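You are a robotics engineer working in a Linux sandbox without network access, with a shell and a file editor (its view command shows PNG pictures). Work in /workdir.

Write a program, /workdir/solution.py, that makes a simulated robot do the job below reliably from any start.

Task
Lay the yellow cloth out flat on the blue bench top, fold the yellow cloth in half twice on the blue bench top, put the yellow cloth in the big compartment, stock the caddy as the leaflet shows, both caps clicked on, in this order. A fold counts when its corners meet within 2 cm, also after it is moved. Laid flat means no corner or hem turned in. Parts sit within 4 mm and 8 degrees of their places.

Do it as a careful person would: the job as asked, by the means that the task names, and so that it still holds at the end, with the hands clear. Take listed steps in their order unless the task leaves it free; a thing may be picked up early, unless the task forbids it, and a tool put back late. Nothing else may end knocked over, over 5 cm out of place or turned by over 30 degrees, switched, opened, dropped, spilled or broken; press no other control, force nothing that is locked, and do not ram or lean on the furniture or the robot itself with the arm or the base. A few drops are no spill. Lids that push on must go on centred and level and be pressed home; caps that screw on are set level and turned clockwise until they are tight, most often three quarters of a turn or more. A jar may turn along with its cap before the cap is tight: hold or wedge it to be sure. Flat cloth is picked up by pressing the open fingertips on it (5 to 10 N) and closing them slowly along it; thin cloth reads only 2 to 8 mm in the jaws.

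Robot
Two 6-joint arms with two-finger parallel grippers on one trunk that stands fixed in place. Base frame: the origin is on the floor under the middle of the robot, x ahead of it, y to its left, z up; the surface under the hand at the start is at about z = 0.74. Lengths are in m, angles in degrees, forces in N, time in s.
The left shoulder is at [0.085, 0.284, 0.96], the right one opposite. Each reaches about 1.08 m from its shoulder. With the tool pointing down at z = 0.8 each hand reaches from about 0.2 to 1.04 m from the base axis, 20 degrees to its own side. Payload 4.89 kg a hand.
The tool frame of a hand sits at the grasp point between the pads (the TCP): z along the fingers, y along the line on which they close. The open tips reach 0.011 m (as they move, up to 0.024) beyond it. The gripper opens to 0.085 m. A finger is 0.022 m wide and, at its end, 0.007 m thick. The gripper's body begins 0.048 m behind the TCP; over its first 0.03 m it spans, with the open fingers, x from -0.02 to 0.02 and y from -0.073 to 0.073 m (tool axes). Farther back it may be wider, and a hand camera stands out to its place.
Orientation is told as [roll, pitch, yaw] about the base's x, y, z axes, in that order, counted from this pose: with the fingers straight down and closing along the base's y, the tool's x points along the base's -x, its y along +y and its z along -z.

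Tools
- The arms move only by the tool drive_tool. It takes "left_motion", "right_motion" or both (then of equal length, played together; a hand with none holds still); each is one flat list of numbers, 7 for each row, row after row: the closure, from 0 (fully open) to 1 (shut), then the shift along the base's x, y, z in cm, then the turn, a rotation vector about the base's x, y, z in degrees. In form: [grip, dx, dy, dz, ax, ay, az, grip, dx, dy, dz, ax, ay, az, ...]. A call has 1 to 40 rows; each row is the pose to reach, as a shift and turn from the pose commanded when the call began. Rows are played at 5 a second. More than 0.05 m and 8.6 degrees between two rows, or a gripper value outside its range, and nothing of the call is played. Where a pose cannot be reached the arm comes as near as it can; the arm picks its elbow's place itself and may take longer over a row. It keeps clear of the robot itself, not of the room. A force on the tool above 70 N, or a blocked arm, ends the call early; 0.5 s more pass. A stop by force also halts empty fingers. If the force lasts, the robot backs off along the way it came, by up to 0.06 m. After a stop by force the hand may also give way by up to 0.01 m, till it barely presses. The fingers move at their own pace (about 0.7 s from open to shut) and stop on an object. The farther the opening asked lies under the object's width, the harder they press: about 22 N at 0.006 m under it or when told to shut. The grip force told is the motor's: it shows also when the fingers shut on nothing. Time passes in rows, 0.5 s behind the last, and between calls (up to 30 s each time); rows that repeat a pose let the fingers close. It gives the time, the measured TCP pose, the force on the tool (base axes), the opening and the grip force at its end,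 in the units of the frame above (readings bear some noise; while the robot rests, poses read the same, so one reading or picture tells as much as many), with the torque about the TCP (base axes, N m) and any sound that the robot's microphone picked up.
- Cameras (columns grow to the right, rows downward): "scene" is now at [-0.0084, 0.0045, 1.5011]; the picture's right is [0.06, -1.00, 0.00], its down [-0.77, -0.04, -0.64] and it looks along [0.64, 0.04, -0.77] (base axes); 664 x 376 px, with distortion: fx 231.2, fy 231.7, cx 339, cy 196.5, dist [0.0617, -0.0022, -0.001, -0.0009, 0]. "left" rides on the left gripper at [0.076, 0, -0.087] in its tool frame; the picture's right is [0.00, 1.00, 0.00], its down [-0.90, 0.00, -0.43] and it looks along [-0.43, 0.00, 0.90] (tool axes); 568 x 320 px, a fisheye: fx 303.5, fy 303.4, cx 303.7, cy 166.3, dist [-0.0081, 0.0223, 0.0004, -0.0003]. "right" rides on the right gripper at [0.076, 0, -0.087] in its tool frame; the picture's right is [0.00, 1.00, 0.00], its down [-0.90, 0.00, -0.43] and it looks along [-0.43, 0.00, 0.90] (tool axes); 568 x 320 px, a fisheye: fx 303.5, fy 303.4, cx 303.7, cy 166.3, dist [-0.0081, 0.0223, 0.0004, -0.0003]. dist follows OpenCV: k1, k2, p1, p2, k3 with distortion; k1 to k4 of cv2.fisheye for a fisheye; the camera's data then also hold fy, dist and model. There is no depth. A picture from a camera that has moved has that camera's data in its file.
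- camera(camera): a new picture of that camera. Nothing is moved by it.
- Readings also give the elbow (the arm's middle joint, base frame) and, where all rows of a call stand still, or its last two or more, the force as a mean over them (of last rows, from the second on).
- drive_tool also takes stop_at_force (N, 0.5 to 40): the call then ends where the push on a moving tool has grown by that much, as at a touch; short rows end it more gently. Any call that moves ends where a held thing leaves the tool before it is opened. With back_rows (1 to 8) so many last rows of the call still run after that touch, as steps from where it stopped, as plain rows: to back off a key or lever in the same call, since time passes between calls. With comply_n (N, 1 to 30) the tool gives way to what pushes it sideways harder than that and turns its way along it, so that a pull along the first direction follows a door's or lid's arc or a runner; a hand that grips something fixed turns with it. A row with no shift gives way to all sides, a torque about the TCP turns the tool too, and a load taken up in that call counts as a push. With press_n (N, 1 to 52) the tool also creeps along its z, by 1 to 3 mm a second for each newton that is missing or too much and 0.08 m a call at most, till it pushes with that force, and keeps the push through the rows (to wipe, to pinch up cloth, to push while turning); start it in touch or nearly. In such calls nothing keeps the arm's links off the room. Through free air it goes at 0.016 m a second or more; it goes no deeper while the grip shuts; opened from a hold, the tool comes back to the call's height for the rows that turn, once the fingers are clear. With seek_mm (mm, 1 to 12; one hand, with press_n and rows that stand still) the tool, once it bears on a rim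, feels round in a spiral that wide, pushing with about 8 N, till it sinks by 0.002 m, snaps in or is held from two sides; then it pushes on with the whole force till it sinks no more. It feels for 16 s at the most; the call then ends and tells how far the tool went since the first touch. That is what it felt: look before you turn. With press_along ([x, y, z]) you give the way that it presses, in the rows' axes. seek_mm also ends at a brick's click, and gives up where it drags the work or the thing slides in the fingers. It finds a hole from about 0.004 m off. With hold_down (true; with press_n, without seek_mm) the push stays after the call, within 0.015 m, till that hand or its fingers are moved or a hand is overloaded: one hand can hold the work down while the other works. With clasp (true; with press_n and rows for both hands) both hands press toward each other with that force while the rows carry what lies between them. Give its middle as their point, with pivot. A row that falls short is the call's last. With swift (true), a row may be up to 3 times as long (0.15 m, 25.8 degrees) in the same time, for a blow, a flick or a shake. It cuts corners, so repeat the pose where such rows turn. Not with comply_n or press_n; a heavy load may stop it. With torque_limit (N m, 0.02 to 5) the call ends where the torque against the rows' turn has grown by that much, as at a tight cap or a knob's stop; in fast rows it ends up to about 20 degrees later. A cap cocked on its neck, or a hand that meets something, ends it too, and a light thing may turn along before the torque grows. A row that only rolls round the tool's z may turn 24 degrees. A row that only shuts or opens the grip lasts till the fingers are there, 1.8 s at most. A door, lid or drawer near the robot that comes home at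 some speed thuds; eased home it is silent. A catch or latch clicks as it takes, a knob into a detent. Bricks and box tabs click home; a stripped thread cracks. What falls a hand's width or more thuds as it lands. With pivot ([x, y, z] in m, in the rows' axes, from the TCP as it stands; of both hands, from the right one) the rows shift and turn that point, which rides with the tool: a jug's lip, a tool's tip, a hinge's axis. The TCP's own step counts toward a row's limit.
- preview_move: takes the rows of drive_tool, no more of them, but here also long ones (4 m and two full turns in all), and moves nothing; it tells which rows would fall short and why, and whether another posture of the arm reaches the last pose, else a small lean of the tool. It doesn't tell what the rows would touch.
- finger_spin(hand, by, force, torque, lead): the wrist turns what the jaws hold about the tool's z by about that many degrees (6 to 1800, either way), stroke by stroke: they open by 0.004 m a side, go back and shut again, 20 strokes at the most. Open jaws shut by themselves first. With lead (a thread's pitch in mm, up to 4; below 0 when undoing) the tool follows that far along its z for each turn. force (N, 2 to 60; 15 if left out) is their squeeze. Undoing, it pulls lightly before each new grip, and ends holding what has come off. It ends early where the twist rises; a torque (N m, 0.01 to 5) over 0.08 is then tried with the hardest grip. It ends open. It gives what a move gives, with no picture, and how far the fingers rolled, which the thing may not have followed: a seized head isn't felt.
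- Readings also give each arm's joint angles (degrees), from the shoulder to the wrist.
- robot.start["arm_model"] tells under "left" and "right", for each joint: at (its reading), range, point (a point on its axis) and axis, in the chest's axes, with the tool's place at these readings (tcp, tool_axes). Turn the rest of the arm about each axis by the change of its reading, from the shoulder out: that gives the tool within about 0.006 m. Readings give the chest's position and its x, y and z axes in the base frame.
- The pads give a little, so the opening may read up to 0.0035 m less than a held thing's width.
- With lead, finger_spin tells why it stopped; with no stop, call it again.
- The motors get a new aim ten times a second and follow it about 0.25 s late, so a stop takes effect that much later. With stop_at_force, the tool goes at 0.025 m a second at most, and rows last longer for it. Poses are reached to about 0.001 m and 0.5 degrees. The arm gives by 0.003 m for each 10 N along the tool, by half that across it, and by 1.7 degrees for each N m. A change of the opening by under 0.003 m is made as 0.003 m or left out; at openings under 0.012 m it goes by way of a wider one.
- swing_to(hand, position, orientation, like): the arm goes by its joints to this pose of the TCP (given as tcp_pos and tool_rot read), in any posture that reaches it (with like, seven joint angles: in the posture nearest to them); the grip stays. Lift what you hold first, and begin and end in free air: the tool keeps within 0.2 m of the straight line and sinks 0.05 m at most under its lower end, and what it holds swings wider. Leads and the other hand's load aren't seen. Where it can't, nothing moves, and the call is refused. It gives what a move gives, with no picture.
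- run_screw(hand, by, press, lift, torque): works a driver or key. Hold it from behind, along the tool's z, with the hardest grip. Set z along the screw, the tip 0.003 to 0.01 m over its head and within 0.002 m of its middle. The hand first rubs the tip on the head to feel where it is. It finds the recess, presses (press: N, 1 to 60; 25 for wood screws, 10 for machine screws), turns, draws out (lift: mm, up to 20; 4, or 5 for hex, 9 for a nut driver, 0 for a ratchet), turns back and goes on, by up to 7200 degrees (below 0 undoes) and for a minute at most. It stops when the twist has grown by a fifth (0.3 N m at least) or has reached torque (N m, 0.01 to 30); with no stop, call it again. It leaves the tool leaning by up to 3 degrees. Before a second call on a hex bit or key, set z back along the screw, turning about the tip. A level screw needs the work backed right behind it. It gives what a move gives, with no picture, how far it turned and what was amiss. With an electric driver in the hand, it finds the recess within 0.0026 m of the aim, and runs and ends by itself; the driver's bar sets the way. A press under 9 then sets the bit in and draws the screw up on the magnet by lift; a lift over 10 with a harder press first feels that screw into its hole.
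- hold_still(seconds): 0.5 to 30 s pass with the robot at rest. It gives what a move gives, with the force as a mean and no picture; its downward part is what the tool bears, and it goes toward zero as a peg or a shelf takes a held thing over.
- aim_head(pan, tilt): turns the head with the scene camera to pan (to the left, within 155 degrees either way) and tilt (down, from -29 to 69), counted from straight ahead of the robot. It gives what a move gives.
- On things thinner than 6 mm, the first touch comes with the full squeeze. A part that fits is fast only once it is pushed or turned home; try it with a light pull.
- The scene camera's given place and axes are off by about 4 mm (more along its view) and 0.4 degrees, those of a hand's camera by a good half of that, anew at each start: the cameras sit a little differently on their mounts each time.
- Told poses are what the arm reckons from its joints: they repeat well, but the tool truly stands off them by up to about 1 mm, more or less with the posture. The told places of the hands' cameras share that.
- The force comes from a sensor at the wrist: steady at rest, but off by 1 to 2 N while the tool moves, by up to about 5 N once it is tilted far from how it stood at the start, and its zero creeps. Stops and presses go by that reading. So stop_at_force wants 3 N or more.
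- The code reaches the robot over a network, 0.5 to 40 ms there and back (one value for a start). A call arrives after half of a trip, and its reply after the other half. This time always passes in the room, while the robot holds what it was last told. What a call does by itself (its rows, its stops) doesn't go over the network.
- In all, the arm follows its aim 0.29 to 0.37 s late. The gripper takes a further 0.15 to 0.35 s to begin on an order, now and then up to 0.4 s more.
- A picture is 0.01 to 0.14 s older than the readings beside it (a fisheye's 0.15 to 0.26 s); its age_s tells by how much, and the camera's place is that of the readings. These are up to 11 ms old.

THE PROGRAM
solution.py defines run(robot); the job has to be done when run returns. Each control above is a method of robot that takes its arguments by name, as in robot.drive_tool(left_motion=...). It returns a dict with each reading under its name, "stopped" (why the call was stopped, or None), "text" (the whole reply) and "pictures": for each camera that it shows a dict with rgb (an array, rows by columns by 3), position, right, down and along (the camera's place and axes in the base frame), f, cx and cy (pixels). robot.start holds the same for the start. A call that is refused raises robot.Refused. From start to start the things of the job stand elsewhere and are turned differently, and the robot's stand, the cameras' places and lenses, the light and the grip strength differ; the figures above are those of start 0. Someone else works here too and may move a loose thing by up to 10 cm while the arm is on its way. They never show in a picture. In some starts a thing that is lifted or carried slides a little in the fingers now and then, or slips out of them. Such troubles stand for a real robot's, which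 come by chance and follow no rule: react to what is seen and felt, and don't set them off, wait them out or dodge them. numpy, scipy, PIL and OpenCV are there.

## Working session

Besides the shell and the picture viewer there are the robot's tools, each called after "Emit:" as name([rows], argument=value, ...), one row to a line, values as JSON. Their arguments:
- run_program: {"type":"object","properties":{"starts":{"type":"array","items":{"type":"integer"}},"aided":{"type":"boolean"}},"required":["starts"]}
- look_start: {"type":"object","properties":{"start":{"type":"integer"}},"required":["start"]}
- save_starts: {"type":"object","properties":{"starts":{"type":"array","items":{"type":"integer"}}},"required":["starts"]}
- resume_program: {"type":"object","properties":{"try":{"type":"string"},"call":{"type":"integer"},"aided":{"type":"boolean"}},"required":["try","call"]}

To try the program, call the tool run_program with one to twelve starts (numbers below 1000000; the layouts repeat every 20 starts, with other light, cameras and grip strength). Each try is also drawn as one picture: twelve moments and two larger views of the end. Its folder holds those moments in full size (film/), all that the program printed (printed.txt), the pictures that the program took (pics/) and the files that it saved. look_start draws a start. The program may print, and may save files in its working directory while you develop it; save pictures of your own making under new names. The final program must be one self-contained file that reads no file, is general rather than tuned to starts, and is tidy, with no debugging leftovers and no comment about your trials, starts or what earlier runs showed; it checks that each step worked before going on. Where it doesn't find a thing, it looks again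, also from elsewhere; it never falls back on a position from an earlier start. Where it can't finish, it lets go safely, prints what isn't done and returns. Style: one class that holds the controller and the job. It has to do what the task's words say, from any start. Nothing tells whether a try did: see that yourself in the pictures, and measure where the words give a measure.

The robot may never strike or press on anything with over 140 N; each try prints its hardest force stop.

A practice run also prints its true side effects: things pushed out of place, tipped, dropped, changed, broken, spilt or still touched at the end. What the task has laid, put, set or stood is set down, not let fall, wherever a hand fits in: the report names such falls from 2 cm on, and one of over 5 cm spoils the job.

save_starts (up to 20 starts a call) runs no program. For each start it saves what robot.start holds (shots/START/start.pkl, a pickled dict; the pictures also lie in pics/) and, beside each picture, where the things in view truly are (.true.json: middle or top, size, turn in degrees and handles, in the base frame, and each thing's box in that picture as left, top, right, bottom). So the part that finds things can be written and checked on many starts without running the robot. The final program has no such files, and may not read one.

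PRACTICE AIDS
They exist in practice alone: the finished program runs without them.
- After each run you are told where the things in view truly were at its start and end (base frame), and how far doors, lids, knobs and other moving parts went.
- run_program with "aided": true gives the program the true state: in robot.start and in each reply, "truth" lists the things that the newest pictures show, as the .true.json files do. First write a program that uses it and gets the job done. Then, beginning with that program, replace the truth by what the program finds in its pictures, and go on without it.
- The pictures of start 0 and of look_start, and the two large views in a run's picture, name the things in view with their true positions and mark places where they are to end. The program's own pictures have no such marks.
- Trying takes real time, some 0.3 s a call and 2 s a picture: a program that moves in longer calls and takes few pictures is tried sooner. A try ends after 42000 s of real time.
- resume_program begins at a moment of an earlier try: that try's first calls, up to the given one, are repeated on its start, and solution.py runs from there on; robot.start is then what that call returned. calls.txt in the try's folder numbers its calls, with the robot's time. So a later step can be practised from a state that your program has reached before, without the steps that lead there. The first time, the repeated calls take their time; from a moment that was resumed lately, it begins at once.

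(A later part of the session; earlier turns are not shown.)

```bash
cd /workdir && cat src/20_clothvis.py; cat src/80_job.py
```

```text
# ---------------------------------------------------------------- seeing the cloth

def yellowness(rgb):
    """Above 0 on yellow, about 0 on grey and below 0 on blue, whatever the brightness."""
    r, g, b = np.moveaxis(rgb, -1, 0)
    return (np.minimum(r, g) - b) / (r + g + b + 30)


def is_bench(rgb, blueness=0.055):
    r, g, b = np.moveaxis(rgb, -1, 0)
    return ((b - r) / (r + g + b + 30) > blueness) & (g > r) & (b > 25)


def cloth_mask(rgb, step):
    """The cloth in a picture from above with cells of this size."""
    smooth = cv2.GaussianBlur(rgb, (0, 0), max(0.5, 0.0008 / step))
    yellow = yellowness(smooth)
    hue = smooth[..., 1] / (smooth[..., 0] + 1)
    parts = [m for m in blobs((yellow > 0.17) & (hue > 0.55), 0.0006 / step ** 2) if np.median(hue[m]) > 0.62]
    if not parts:
        return np.zeros(yellow.shape, bool)
    main = max(parts, key=lambda m: m.sum() * min(np.median(hue[m]) - 0.6, 0.1))
    near = grown(main, max(1, 0.003 / step))
    return ndimage.binary_fill_holes(main | (near & (yellow > 0.09)))


def outline(grid, mask):
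    """The mask's outer edge, anticlockwise, with a point every millimetre."""
    found = cv2.findContours(mask.astype(np.uint8), cv2.RETR_EXTERNAL, cv2.CHAIN_APPROX_NONE)[0]
    edge = max(found, key=len)[:, 0, ::-1] * grid.step + grid.corner
    edge = ndimage.gaussian_filter1d(edge, 1.0, axis=0, mode="wrap")
    if np.sum(edge[:, 0] * np.roll(edge[:, 1], -1) - edge[:, 1] * np.roll(edge[:, 0], -1)) < 0:
        edge = edge[::-1]
    edge = np.vstack([edge, edge[:1]])
    run = np.r_[0, np.cumsum(np.linalg.norm(np.diff(edge, axis=0), axis=1))]
    marks = np.arange(0, run[-1], 0.001)
    return np.stack([np.interp(marks, run, edge[:, k]) for k in range(2)], -1)


def fit_line(points):
    """A line through the points: a point on it, its direction (first to last) and the worst miss."""
    middle = points.mean(0)
    direction = np.linalg.eigh((points - middle).T @ (points - middle))[1][:, 1]
    direction = direction * np.sign(direction @ (points[-1] - points[0]) + 1e-12)
    return middle, direction, float(np.abs((points - middle) @ across(direction)).max())


def crossing(p, u, q, v):
    return p + u * ((q - p) @ across(v)) / (u @ across(v) + 1e-12)


def outline_corners(edge, bare):
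    """The pointed places of an outline. bare(points) tells where the cloth is seen to end."""
    count, span = len(edge), 10
    back, forth = unit(np.roll(edge, span, 0) - edge), unit(np.roll(edge, -span, 0) - edge)
    angle = np.degrees(np.arctan2(forth[:, 0] * back[:, 1] - forth[:, 1] * back[:, 0], (back * forth).sum(1))) % 360
    outside = edge + 0.005 * unit((np.roll(edge, -2, 0) - np.roll(edge, 2, 0)) @ [[0, -1], [1, 0]])
    free = bare(outside) > 0.5
    corners = []
    for i in np.flatnonzero((angle < 140) & (angle <= ndimage.minimum_filter1d(angle, 17, mode="wrap"))):
        if free[(i + np.arange(-9, 10)) % count].mean() < 0.75:
            continue
        arms = []
        for side in (1, -1):
            points = edge[(i + side * np.arange(3, 28)) % count]
            length = 9
            while length + 3 < len(points) and fit_line(points[:length + 3])[2] < 0.001 + 0.012 * length / 1000:
                length += 3
            arms.append(fit_line(points[:length])[:2])
        (p, u), (q, v) = arms
        opening = math.degrees(math.atan2(across(u) @ v, u @ v)) % 360
        tip = crossing(p, u, q, v) if 25 < opening < 155 else edge[i]
        blunt = float(np.linalg.norm(edge[(i + np.arange(-6, 7)) % count] - tip, axis=1).min())
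        corners.append(SimpleNamespace(at=tip if blunt < 0.004 else edge[i], inward=unit(u + v), angle=opening))
    return corners


def picture_corners(view, grid):
    """The cloth's mask, where there is none for sure, and its outline's corners, as one picture shows them."""
    mask = cloth_mask(from_above(view, grid), grid.step)
    bare = (read_picture(view.valid, project(view, at_height(grid.xy, BENCH_Z))) > 0.9) & ~mask
    return mask, bare, outline_corners(outline(grid, mask), lambda p: read_map(grid, bare, p)) if mask.any() else []


def sight_lines_meet(first, p, second, q):
    """Where the lines from two cameras to points of the bench come closest, and how close."""
    u, v = unit(xyz(p, BENCH_Z) - first.origin), unit(xyz(q, BENCH_Z) - second.origin)
    s, t = np.linalg.lstsq(np.stack([u, -v], 1), second.origin - first.origin, rcond=None)[0]
    a, b = first.origin + s * u, second.origin + t * v
    return (a + b) / 2, dist(a, b)


def see_cloth(views, centre):
    """The cloth's footprint and pointed places, with their heights, from two pictures."""
    grid = make_grid(centre, 0.3, 0.001)
    (mask_a, bare_a, corners_a), (mask_b, bare_b, corners_b) = (picture_corners(v, grid) for v in views)
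    parts = blobs((mask_a | mask_b) & ~bare_a & ~bare_b, 1500)
    if not parts:
        return None
    pairs = []
    for a, b in itertools.product(corners_a, corners_b):
        point, miss = sight_lines_meet(views[0], a.at, views[1], b.at)
        height = point[2] - BENCH_Z
        if miss < 0.004 and -0.008 < height < 0.06 and a.inward @ b.inward > 0.75:
            pairs.append((miss + 0.05 * abs(height), a, b, point))
    corners, used = [], set()
    for _, a, b, point in sorted(pairs, key=lambda pair: pair[0]):
        if id(a) not in used and id(b) not in used:
            used |= {id(a), id(b)}
            corners.append(SimpleNamespace(at=point[:2], inward=unit(a.inward + b.inward),
                                           odds=true_corner_odds((a.angle + b.angle) / 2, point[2] - BENCH_Z)))
    mask, edge = parts[0], outline(grid, parts[0])
    centre = grid.xy[mask].mean(0)
    for angle in range(0, 360, 30):
        tip = edge[np.argmax(edge @ way(angle))]
        if all(dist(tip, corner.at) > 0.03 for corner in corners):
            near = grid.xy[mask & (np.linalg.norm(grid.xy - tip, axis=-1) < 0.03)]
            corners.append(SimpleNamespace(at=tip, inward=unit(near.mean(0) - tip), odds=0.0))
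    return SimpleNamespace(grid=grid, mask=mask, edge=edge, corners=corners, centre=centre, quad=fit_quad(edge),
                           spread=mask.sum() * (grid.step / CLOTH) ** 2, views=views)


def true_corner_odds(angle, height):
    """How likely a pointed place is one of the cloth's own corners: those tend to be sharp and to lie low."""
    return 1 / (1 + math.exp(0.055 * (angle - 90) + 260 * np.clip(height, 0, 0.012) - 1.1))


def fit_quad(edge):
    """Four straight sides for an outline: their corners, anticlockwise, and how far the outline strays from them."""
    corners = cv2.boxPoints(cv2.minAreaRect(np.float32(1000 * edge))).astype(float) / 1000
    if across(corners[1] - corners[0]) @ (corners[2] - corners[1]) < 0:
        corners = corners[::-1]
    for _ in range(2):
        lines = []
        for a, b in zip(corners, np.roll(corners, -1, 0)):
            along, inward = seen_from(np.r_[a, heading(b - a)], edge).T
            points = edge[(np.abs(along / dist(a, b) - 0.5) < 0.4) & (np.abs(inward) < 0.03)]
            if len(points) < 0.5 * dist(a, b) / 0.001:
                return None
            lines.append(fit_line(points))
        corners = np.array([crossing(*before[:2], *line[:2]) for before, line in zip(lines[-1:] + lines, lines)])
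    return SimpleNamespace(corners=corners, sides=np.linalg.norm(np.roll(corners, -1, 0) - corners, axis=1),
                           wavy=max(line[2] for line in lines),
                           blunt=np.linalg.norm(edge - corners[:, None], axis=-1).min(1))


def corners_from(cloth, facing):
    """The corners of the cloth's outline, anticlockwise, beginning with the side that faces a direction."""
    corners = cloth.quad.corners
    return np.roll(corners, -np.argmax(unit(np.roll(corners, -1, 0) - corners) @ across(facing)), 0)


def reach_of(cloth, start, direction, breadth=0.012):
    """Where the cloth ends on a track that leads from a place in a direction."""
    along, aside = seen_from(np.r_[start, heading(direction)], cloth.edge).T
    return start + along[np.abs(aside) < max(breadth, np.abs(aside).min() + 0.004)].max() * direction


def drift_seen(view, end, direction):
    """How far the cloth's outline has gone in a direction from where it ended, as a picture shows it; nil where it doesn't."""
    track = np.arange(-0.016, 0.016, 0.0002)[:, None] * direction
    yellow = yellowness(read_picture(view.rgb, project(view, at_height(end + track, BENCH_Z + 0.002)))) > 0.1
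    return track[np.flatnonzero(yellow).max()] if yellow.any() and not yellow[-1] else np.zeros(2)


def is_flat(cloth, leeway):
    """Tells if the cloth lies flat, no corner or hem turned in; the more leeway, the more its tips may curl.

    The left tips get less of it, for the second fold grips them and would turn a curl right over."""
    quad = cloth.quad
    if quad is None:
        return False
    curl = np.maximum(leeway - 3 * (quad.corners[:, 1] > cloth.centre[1]), 0)
    return (cloth.spread > 0.992 - 0.003 * leeway and quad.wavy < 0.0045 + 0.001 * leeway
            and quad.sides.min() > CLOTH - 0.007 - 0.001 * leeway and np.ptp(quad.sides) < 0.01 + 0.0008 * leeway
            and all(quad.blunt < 0.0065 + 0.0013 * curl))


def is_folded(cloth):
    """Tells if the outline is about that of a cloth folded twice, however untidily."""
    return cloth.quad is not None and cloth.quad.wavy < 0.015 and np.abs(cloth.quad.sides - CLOTH / 2).max() < 0.04


def is_halved(cloth):
    """Tells if the outline is that of a cloth folded once. Its left end overhangs the bench and may droop;
    at its right end, corners that don't meet would leave a notch."""
    quad = cloth.quad
    if quad is None or quad.wavy > 0.014:
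        return False
    excess = np.sort(quad.sides) - CLOTH * np.array([0.5, 0.5, 1, 1])
    notch = np.linalg.norm(cloth.edge - corners_from(cloth, way(90))[2], axis=1).min()
    return -0.02 < excess.min() and excess.max() < 0.017 and notch < 0.011


def is_quartered(cloth, raised=0.0):
    """Tells if the outline is as square and as small as corners that meet leave it; lying raised, it looks larger."""
    quad = cloth.quad
    return (quad is not None and quad.wavy < 0.007 and np.ptp(quad.sides) < 0.02
            and abs(quad.sides.max() / (1 + raised / SURVEY_HEIGHT) - CLOTH / 2) < 0.013)


def is_tidy(cloth):
    """Tells if the cloth is folded twice with its top layer smooth near the open corner; a tucked tip shows as a sharp shade."""
    if not is_quartered(cloth):
        return False
    corner = corners_from(cloth, way(90))[2]
    grid = make_grid(corner, 0.09, 0.001)
    inside = ndimage.distance_transform_edt(read_map(cloth.grid, cloth.mask, grid.xy) > 0.5) * grid.step > 0.016
    inside &= np.linalg.norm(grid.xy - corner, axis=-1) < 0.06
    lights = [np.log1p(from_above(view, grid, BENCH_Z + 0.005)[..., :2].mean(-1)) for view in cloth.views]
    shades = [np.abs(ndimage.gaussian_filter(light, 1.5) - ndimage.gaussian_filter(light, 3.75)) for light in lights]
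    return np.mean([shade[inside].max(initial=0) for shade in shades]) < 0.055


def runs_along(cloth, a, b):
    """The share of the straight line between two places that follows the cloth's outline."""
    line = np.linspace(a, b, 20)
    return float((np.linalg.norm(line[:, None] - cloth.edge[::3], axis=-1).min(1) < 0.009).mean())


def has_moved(cloth, view, spot):
    """Tells if a picture shows the cloth's outline near a spot elsewhere than it was."""
    grid = make_grid(spot, 0.08, 0.002)
    top, was = from_above(view, grid, BENCH_Z + 0.003), read_map(cloth.grid, cloth.mask, grid.xy) > 0.5
    seen = read_picture(view.valid, project(view, at_height(grid.xy, BENCH_Z + 0.003))) > 0.9
    return bool(shrunk(seen & np.where(was, is_bench(top), yellowness(top) > 0.17), 3).sum() > 25)

    # ------------------------------------------------------------ the job

    def park(self, *hands):
        self.travel({hand: PARKED[hand] for hand in hands}, 0.95)

    def get_ready(self):
        """Find the things of the job and calibrate the hands' cameras; tells if the caddy was measured."""
        self.cloth_at = self.search_cloth()
        if not any(self.find_caddy() and self.calibrate("left") for _ in range(3)):
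            return False
        self.find_parts(list(PARTS))
        self.park("left")
        self.calibrate("right")
        return True

    def stock_caddy(self):
        """Stock the caddy in the leaflet's order; gives what isn't done."""
        self.park("right")
        self.find_caddy()
        self.find_parts(list(PARTS))
        return ["stocking the " + name for name in PARTS if not self.stock(name)]

    def run(self):
        undone = ["finding the caddy, and all that follows"]
        try:
            if self.get_ready():
                undone = ["folding and stowing the cloth", "stocking the caddy"]
                undone[:1] = self.put_cloth_away()
                undone[-1:] = self.stock_caddy()
            self.park(*HANDS)
        except self.robot.Refused as refusal:
            print("A call was refused:", refusal)
        print("Not done: " + "; ".join(undone) if undone else "The job is done.")
```

```bash
cd /workdir && cat src/10_geom.py; cat dev/e49.py; ls dev runs; nproc
```

```text
# ---------------------------------------------------------------- geometry

def unit(v):
    v = np.asarray(v, float)
    return v / (np.linalg.norm(v, axis=-1, keepdims=True) + 1e-12)


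def dist(a, b):
    return float(np.linalg.norm(np.asarray(a, float) - b))


def xyz(xy, z):
    return np.array([xy[0], xy[1], z], float)


def heading(v):
    return math.degrees(math.atan2(v[1], v[0]))


def way(degrees):
    return np.array([math.cos(math.radians(degrees)), math.sin(math.radians(degrees))])


def across(v):
    """The plane vector v turned a quarter to the left."""
    return np.array([-v[1], v[0]])


def wrap(degrees, period=360.0):
    return (degrees + period / 2) % period - period / 2


def placed(frame, local):
    """Points given in a frame (x, y, yaw), in the base's axes."""
    local = np.asarray(local, float)
    return frame[:2] + local[..., :1] * way(frame[2]) + local[..., 1:2] * way(frame[2] + 90)


def seen_from(frame, points):
    """Points of the base's plane in a frame's own axes."""
    return (np.asarray(points)[..., :2] - frame[:2]) @ np.array([way(frame[2]), way(frame[2] + 90)]).T


def yawed(degrees):
    return Rotation.from_euler("z", degrees, degrees=True)


def pitched(degrees):
    return Rotation.from_euler("y", degrees, degrees=True)


def yaw_of(rot):
    return wrap(heading(rot.apply([0, 1, 0])) - 90)


def rectangle(half, step=0.004):
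    """Points round a rectangle about the origin."""
    corners = np.array([(1, 1), (-1, 1), (-1, -1), (1, -1), (1, 1)]) * half
    return np.vstack([np.linspace(a, b, round(dist(a, b) / step), endpoint=False) for a, b in zip(corners, corners[1:])])


def bezier(*points, count=16):
    """Points along the smooth curve that these points steer."""
    shares, order = np.linspace(0, 1, count)[:, None], len(points) - 1
    return sum(math.comb(order, k) * shares ** k * (1 - shares) ** (order - k) * point for k, point in enumerate(points))


def at_height(points, z):
    return np.insert(np.asarray(points, float), 2, z, -1)


def leaned(rot, toward, degrees):
    """rot, tipped so that the fingers point by so many degrees toward a direction in the plane."""
    axis = np.cross(-UP, xyz(unit(toward[:2]), 0))
    return Rotation.from_rotvec(axis * degrees, degrees=True) * rot


def closure(opening):
    return float(np.clip(1 - opening / FULL_OPENING, 0, 1))


def tip_reach(opening):
    """How far the fingertips reach beyond the TCP; they swing on an arc as they open."""
    return 0.0245 - 0.057 + math.sqrt(0.057 ** 2 - (opening / 2 - 0.0055) ** 2)


def hand_boxes(opening):
    """Boxes (low corner, high corner) that cover a hand that points down, from its TCP."""
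    half, tip = opening / 2, -tip_reach(opening)
    boxes = [(0.011, half + 0.008, 0.0, 0.005), (0.011, half + 0.016, 0.005, 0.035), (0.02, half + 0.028, 0.035, 0.048),
             (0.02, min(half + 0.045, 0.073), 0.048, 0.062), (0.02, 0.073, 0.062, 0.098), (0.045, 0.073, 0.098, 0.13),
             (0.05, 0.05, 0.13, 0.33)]
    camera = (-0.105, -0.03, 0.061), (-0.04, 0.03, 0.125)
    return np.array([((-x, -y, tip + low), (x, y, tip + high)) for x, y, low, high in boxes] + [camera])


def hand_points(pos, rot, opening, count=2):
    shares = np.array(list(itertools.product(np.linspace(0, 1, count), repeat=3)))
    return pos + rot.apply(np.vstack([low + shares * (high - low) for low, high in hand_boxes(opening)]))


def hand_clearance(points, pos, rot, opening):
    """How far a hand keeps from some points."""
    local, boxes = rot.inv().apply(points - pos)[:, None], hand_boxes(opening)
    return float(np.linalg.norm(np.maximum(np.maximum(boxes[:, 0] - local, local - boxes[:, 1]), 0), axis=-1).min())


def arm_heading(hand, wrist):
    """The direction of the plane in which the arm stands when its wrist is at this place."""
    wrist = wrist - ARM_BASE[hand]
    aside = math.asin(WRIST_ASIDE / max(np.hypot(*wrist[:2]), WRIST_ASIDE))
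    return heading(wrist) + SIDE[hand] * math.degrees(aside)


def wrist_joints(hand, pos, rot):
    """The three joints behind a hand at this pose, from its wrist to the forearm's end."""
    fingers = rot.apply(-UP)
    wrist = pos - TOOL_LENGTH * fingers
    normal = xyz(way(arm_heading(hand, wrist) + 90), 0)
    link = wrist - WRIST_LINK * unit(np.cross(fingers, normal))
    return wrist, link, link + SIDE[hand] * WRIST_ASIDE * normal


def arm_clearance(points, hand, pos, rot, opening):
    """How far a hand, its wrist and the forearm's end keep from some points."""
    wrist, link, joint = wrist_joints(hand, pos, rot)
    spine = np.vstack([np.linspace(wrist, link, 5), np.linspace(link, joint + 0.2 * (joint - link), 8)])
    return min(hand_clearance(points, pos, rot, opening), np.linalg.norm(points[:, None] - spine, axis=-1).min() - WRIST_RADIUS)


def arm_slack(hand, pos, rot):
    """How far the arm is from being stretched out, or from meeting the body, with the tool at this pose."""
    wrist, _, joint = wrist_joints(hand, pos, rot)
    return min(ARM_LENGTH - dist(joint, ARM_BASE[hand]), dist(wrist[:2], ARM_BASE[hand][:2]) - 0.262 + 0.22 * (pos[2] - 0.78))


def within_reach(hand, pos, rot, toward=None, slack=0.015):
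    """rot, leaned away from the arm's base (or toward a direction) or back as little as the reach needs."""
    if toward is None:
        toward = pos - ARM_BASE[hand] if dist(pos[:2], ARM_BASE[hand][:2]) > 0.55 else way(180)
    best = -np.inf, rot
    for degrees in range(0, 60, 2):
        turn = leaned(rot, toward, degrees)
        best = max(best, (arm_slack(hand, pos, turn), turn), key=lambda choice: choice[0])
        if best[0] >= slack:
            break
    return best[1]


def tips_at(hand, tip, rot):
    """The pose that has the shut fingertips at a place, leaning as far as the reach needs."""
    rot = within_reach(hand, tip + TIP * rot.apply(UP), rot, slack=0.02)
    return tip + TIP * rot.apply(UP), rot


def tips_over(hand, tip, rot):
    """Like tips_at, but raised by as much as a leaning hand's lower fingertip sinks when it opens a little."""
    rot = tips_at(hand, tip, rot)[1]
    return tips_at(hand, tip + 0.012 * np.abs(rot.inv().apply(UP)[:2]).sum() * UP, rot)


def lay_stations(ends, rots, forward, path, aside=0.0):
    """The hands' poses along a way of laying the cloth down, which leads forward to {hand: its end}."""
    return [{hand: tips_at(hand, xyz(end - back * forward + [0, aside], BENCH_Z + up), leaned(rots[hand], -forward, lean))
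             for hand, end in ends.items()} for back, up, lean in path]


def scooping(facing, lean, twist=0):
    """The rotation of a hand that leans over and points at a side of the cloth; a twist raises its camera."""
    return leaned(yawed(heading(facing) - 90), -facing, lean) * yawed(twist)


def lower_tip_at(tip, rot, opening):
    """The pose and closure of a scooping hand that has its lower fingertip at a place."""
    return tip + rot.apply([0, -max(opening, 0.006) / 2, tip_reach(max(opening, 0.011))]), rot, closure(opening)


def hem_scoop(hem, openings=(0.082,), path=HEM_SCOOP):
    """The right hand's stations for getting in under the halved cloth's end."""
    return [{"right": lower_tip_at(xyz(hem + [-out, aside], BENCH_Z + up), scooping(way(STRIP_HEADING), 52, 12), opening)}
            for aside, up, out in path for opening in openings]


def fold_scoop(corner, middle, facing, lean):
    """The left hand's stations for getting in under the corner of the outer fold and along it to its middle."""
    tips = [xyz(corner + [0, aside], BENCH_Z + up) for aside, up in FOLD_SCOOP]
    dip = [{"left": lower_tip_at(tip, scooping(way(92), lean), 0.032 / math.sin(math.radians(lean)))} for tip in tips]
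    return dip + [{"left": lower_tip_at(tips[-1] + xyz(middle - corner, 0), scooping(facing, lean), 0.045)}]


# ---------------------------------------------------------------- cameras

def finger_shadow(view, pos, rot, opening):
    """The pixels that a hand's own fingers hide."""
    shadow = np.zeros(view.rgb.shape[:2], np.uint8)
    half, tip = opening / 2, -tip_reach(opening)
    pieces = ([(0.011, half, half + 0.0075, tip), (0.011, half, half + 0.012, tip + 0.036)],
              [(0.013, half + 0.002, half + 0.022, tip + 0.035), (0.018, half, half + 0.04, tip + 0.06)])
    for side, piece in itertools.product((1, -1), pieces):
        points = [(x, side * y, z) for wide, *ys, z in piece for x in (-wide, wide) for y in ys]
        cv2.fillConvexPoly(shadow, cv2.convexHull(np.int32(project(view, pos + rot.apply(points)).round())), 1)
    return grown(shadow, 2)


def make_view(picture):
    u, _, vt = np.linalg.svd(np.array([picture["right"], picture["down"], picture["along"]], float))
    return SimpleNamespace(
        rgb=np.asarray(picture["rgb"], np.float32), origin=np.array(picture["position"], float),
        axes=u @ vt, focal=np.array([picture["f"], picture.get("fy", picture["f"])], float),
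        centre=np.array([picture["cx"], picture["cy"]], float),
        dist=np.r_[np.array(picture.get("dist", []), float), np.zeros(5)][:5],
        fisheye=picture.get("model") == "fisheye", valid=np.ones(np.shape(picture["rgb"])[:2], np.float32))


def project(view, points):
    x, y, z = np.moveaxis((np.asarray(points, float) - view.origin) @ view.axes.T, -1, 0)
    k = view.dist
    if view.fisheye:
        r = np.hypot(x, y) + 1e-12
        angle = np.arctan2(r, z)
        scale = angle * np.polyval([k[3], k[2], k[1], k[0], 1], angle ** 2) / r
        u, v = x * scale, y * scale
    else:
        x, y = x / np.maximum(z, 1e-3), y / np.maximum(z, 1e-3)
        r2 = np.minimum(x * x + y * y, 9.0)
        scale = np.polyval([k[4], k[1], k[0], 1], r2)
        u = x * scale + 2 * k[2] * x * y + k[3] * (r2 + 2 * x * x)
        v = y * scale + 2 * k[3] * x * y + k[2] * (r2 + 2 * y * y)
    return np.stack([u, v], -1) * view.focal + view.centre


def trimmed(view, trim):
    """The view with its camera shifted and turned a little, in the camera's own axes."""
    return SimpleNamespace(**{**vars(view), "origin": view.origin + trim[:3] @ view.axes,
                              "axes": Rotation.from_rotvec(trim[3:]).as_matrix() @ view.axes})


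def read_picture(image, uv, outside=0.0):
    """The values of a picture, or of a map of its size, at a row or a table of pixels."""
    values = cv2.remap(image, np.float32(uv).reshape(-1, uv.shape[-2], 2), None, cv2.INTER_LINEAR, borderValue=outside)
    return values.reshape(uv.shape[:-1] + image.shape[2:])


def make_grid(centre, half, step):
    """A map of a level plane: rows run along x, columns along y."""
    half = np.broadcast_to(np.asarray(half, float), 2)
    shape = tuple(int(n) for n in np.round(2 * half / step))
    corner = np.asarray(centre[:2], float) - half + step / 2
    return SimpleNamespace(corner=corner, step=step, shape=shape,
                           xy=corner + step * np.moveaxis(np.indices(shape), 0, -1))


def read_map(grid, image, xy, outside=0.0):
    cells = (np.asarray(xy, float) - grid.corner) / grid.step
    values = ndimage.map_coordinates(np.asarray(image, np.float32), cells.reshape(-1, 2).T, order=1, cval=outside)
    return values.reshape(cells.shape[:-1])


def from_above(view, grid, z=BENCH_Z):
    """The picture redrawn on a level plane; black where the camera doesn't see it."""
    return read_picture(view.rgb, project(view, at_height(grid.xy, z)))


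def blobs(mask, least=1):
    """The connected parts of a mask, largest first."""
    labels, count = ndimage.label(mask)
    sizes = np.bincount(labels.ravel(), minlength=count + 1)[1:]
    return [labels == k + 1 for k in np.argsort(-sizes) if sizes[k] >= least]


def disc(radius):
    radius = int(round(radius))
    return cv2.getStructuringElement(cv2.MORPH_ELLIPSE, (2 * radius + 1, 2 * radius + 1))


def grown(mask, radius):
    return cv2.dilate(mask.astype(np.uint8), disc(radius)) > 0


def shrunk(mask, radius):
    return cv2.erode(mask.astype(np.uint8), disc(radius)) > 0
import glob,re,os
for run in sorted(os.path.basename(d) for k in ('051','062','064','065') for d in glob.glob(f'/workdir/runs/{k}_*')):
    L=[l for l in open(f'/workdir/runs/{run}/log.txt') if l.startswith('  > ')]; s=f'{run[9:]}/{int(run[9:])%20:<2} '; n=0
    for l in L:
        if 'fold_once' in l: break
        m=re.search(r'survey_cloth -> ([\d.]+)',l)
        if m:
            sp=float(m[1]); s+=f' <{sp*100:.0f}>' if n==0 else ''
            if sp>.72: n+=1
        m=re.search(r'choose_hold -> (c\d\+\d+)\S* (c\d\+\d+)',l)
        if m and n==0: s+=f' {m[1]},{m[2]}'
        m=re.search(r'pinch -> (\w+) ([\d.]+) ([\d.]+)',l)
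        if m and n==0: s+=f' g{float(m[2]):.0f}{float(m[3]):.0f}' if m[1]=='True' else ' miss'
        m=re.search(r'pull_taut -> 0\.(\d\d)',l)
        if m and n==0: s+=f' t{m[1]}'
        if 'shake_out' in l and n==0: s+=' SHAKE'
    print(s[:230],'+%d'%n)
dev:
base.py
cam.py
cl.py
cl2.py
cl3.py
common.py
cv.py
e1.py
e10.py
e11.py
e12.py
e13.py
e14.py
e15.py
e16.py
e17.py
e18.py
e19.py
e2.py
e20.py
e21.py
e22.py
e23.py
e24.py
e25.py
e26.py
e27.py
e28.py
e29.py
e3.py
e30.py
e31.py
e32.py
e4.py
e40.py
e41.py
e42.py
e43.py
e45.py
e46.py
e47.py
e48.py
e49.py
e5.py
e6.py
e7.py
e8.py
e9.py
ed.py
fv.py
hv.py
jaw.py
jaw2.py
kin.py
mont.py
off.py
pm.py
pm2.py
pv.py
rs.sh
showc.py
sm.py
sm2.py
sm3.py
sv.py
sw.py
tail.py
th.py
tv.py
v37.py
x1.py
x10.py
x11.py
x12.py
x13.py
x14.py
x15.py
x16.py
x17.py
x18.py
x19.py
x2.py
x20.py
x21.py
x22.py
x23.py
x24.py
x25.py
x26.py
x27.py
x28.py
x29.py
x3.py
x30.py
x31.py
x32.py
x33.py
x34.py
x35.py
x36.py
x37.py
x38.py
x39.py
x4.py
x40.py
x41.py
x42.py
x42base.py
x43.py
x44.py
x45.py
x46.py
x46base.py
x47.py
x47base.py
x48.py
x5.py
x6.py
x7.py
x8.py
x9.py

runs:
002_start0
003_start0
004_start10
004_start11
004_start17
004_start19
005_start11
006_start0
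006_start1
006_start13
006_start14
006_start15
006_start18
006_start2
006_start7
006_start9
007_start18
008_start18
009_start18
010_start18
011_start18
012_start18
013_start18
014_start18
015_start0
016_start0
016_start5
017_start0
018_start21
018_start22
018_start23
018_start24
018_start26
018_start27
018_start28
018_start30
018_start31
018_start32
018_start34
018_start37
019_start21
019_start22
019_start27
019_start37
020_start0
020_start1
020_start13
020_start15
020_start17
020_start2
020_start3
020_start5
020_start7
020_start9
021_start40
021_start41
021_start42
021_start43
021_start44
021_start46
021_start47
021_start48
021_start49
021_start53
021_start55
021_start57
022_start46
023_start46
024_start46
025_start46
026_start43
027_start43
028_start60
028_start61
028_start64
028_start65
028_start66
028_start68
028_start72
028_start73
028_start75
028_start76
028_start77
028_start79
029_start64
030_start64
031_start64
032_start64
033_start64
034_start64
035_start64
036_start64
037_start64
038_start64
039_start64
040_start80
040_start81
040_start82
040_start83
040_start84
040_start85
040_start86
040_start87
040_start88
040_start89
040_start90
040_start91
041_start89
042_start0
043_start89
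044_start89
045_start89
046_start0
047_start89
048_start100
048_start101
048_start102
048_start103
048_start92
048_start93
048_start94
048_start95
048_start96
048_start97
048_start98
048_start99
049_start1
050_start1
051_start104
051_start105
051_start106
051_start107
051_start108
051_start109
051_start110
051_start111
051_start112
051_start117
051_start118
051_start121
052_start107
053_start107
054_start107
055_start107
056_start107
057_start107
058_start107
059_start107
060_start107
061_start107
062_start120
062_start122
062_start123
062_start124
062_start132
062_start133
062_start134
062_start135
062_start136
062_start137
062_start139
062_start141
063_start1
064_start160
064_start161
064_start163
064_start165
064_start166
064_start167
064_start168
064_start169
064_start170
064_start171
064_start178
064_start179
065_start181
065_start182
065_start183
065_start184
065_start187
065_start188
065_start189
065_start191
065_start192
065_start194
065_start195
065_start197
066_start184
067_start184
068_start184
069_start184
070_start200
070_start201
070_start202
070_start203
070_start204
070_start205
070_start206
070_start207
070_start208
070_start209
070_start210
070_start211
071_start201
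072_start211
073_start211
074_start211
075_start201
076_start211
077_start211
078_start211
079_start202
080_start202
081_start201
082_start212
082_start213
082_start214
082_start215
082_start216
082_start217
082_start218
082_start219
082_start220
082_start221
082_start222
082_start223
083_start217
084_start217
085_start220
086_start220
087_start220
088_start223
089_start224
089_start225
089_start226
089_start227
089_start228
089_start229
089_start230
089_start231
089_start232
089_start233
089_start234
089_start235
2
```

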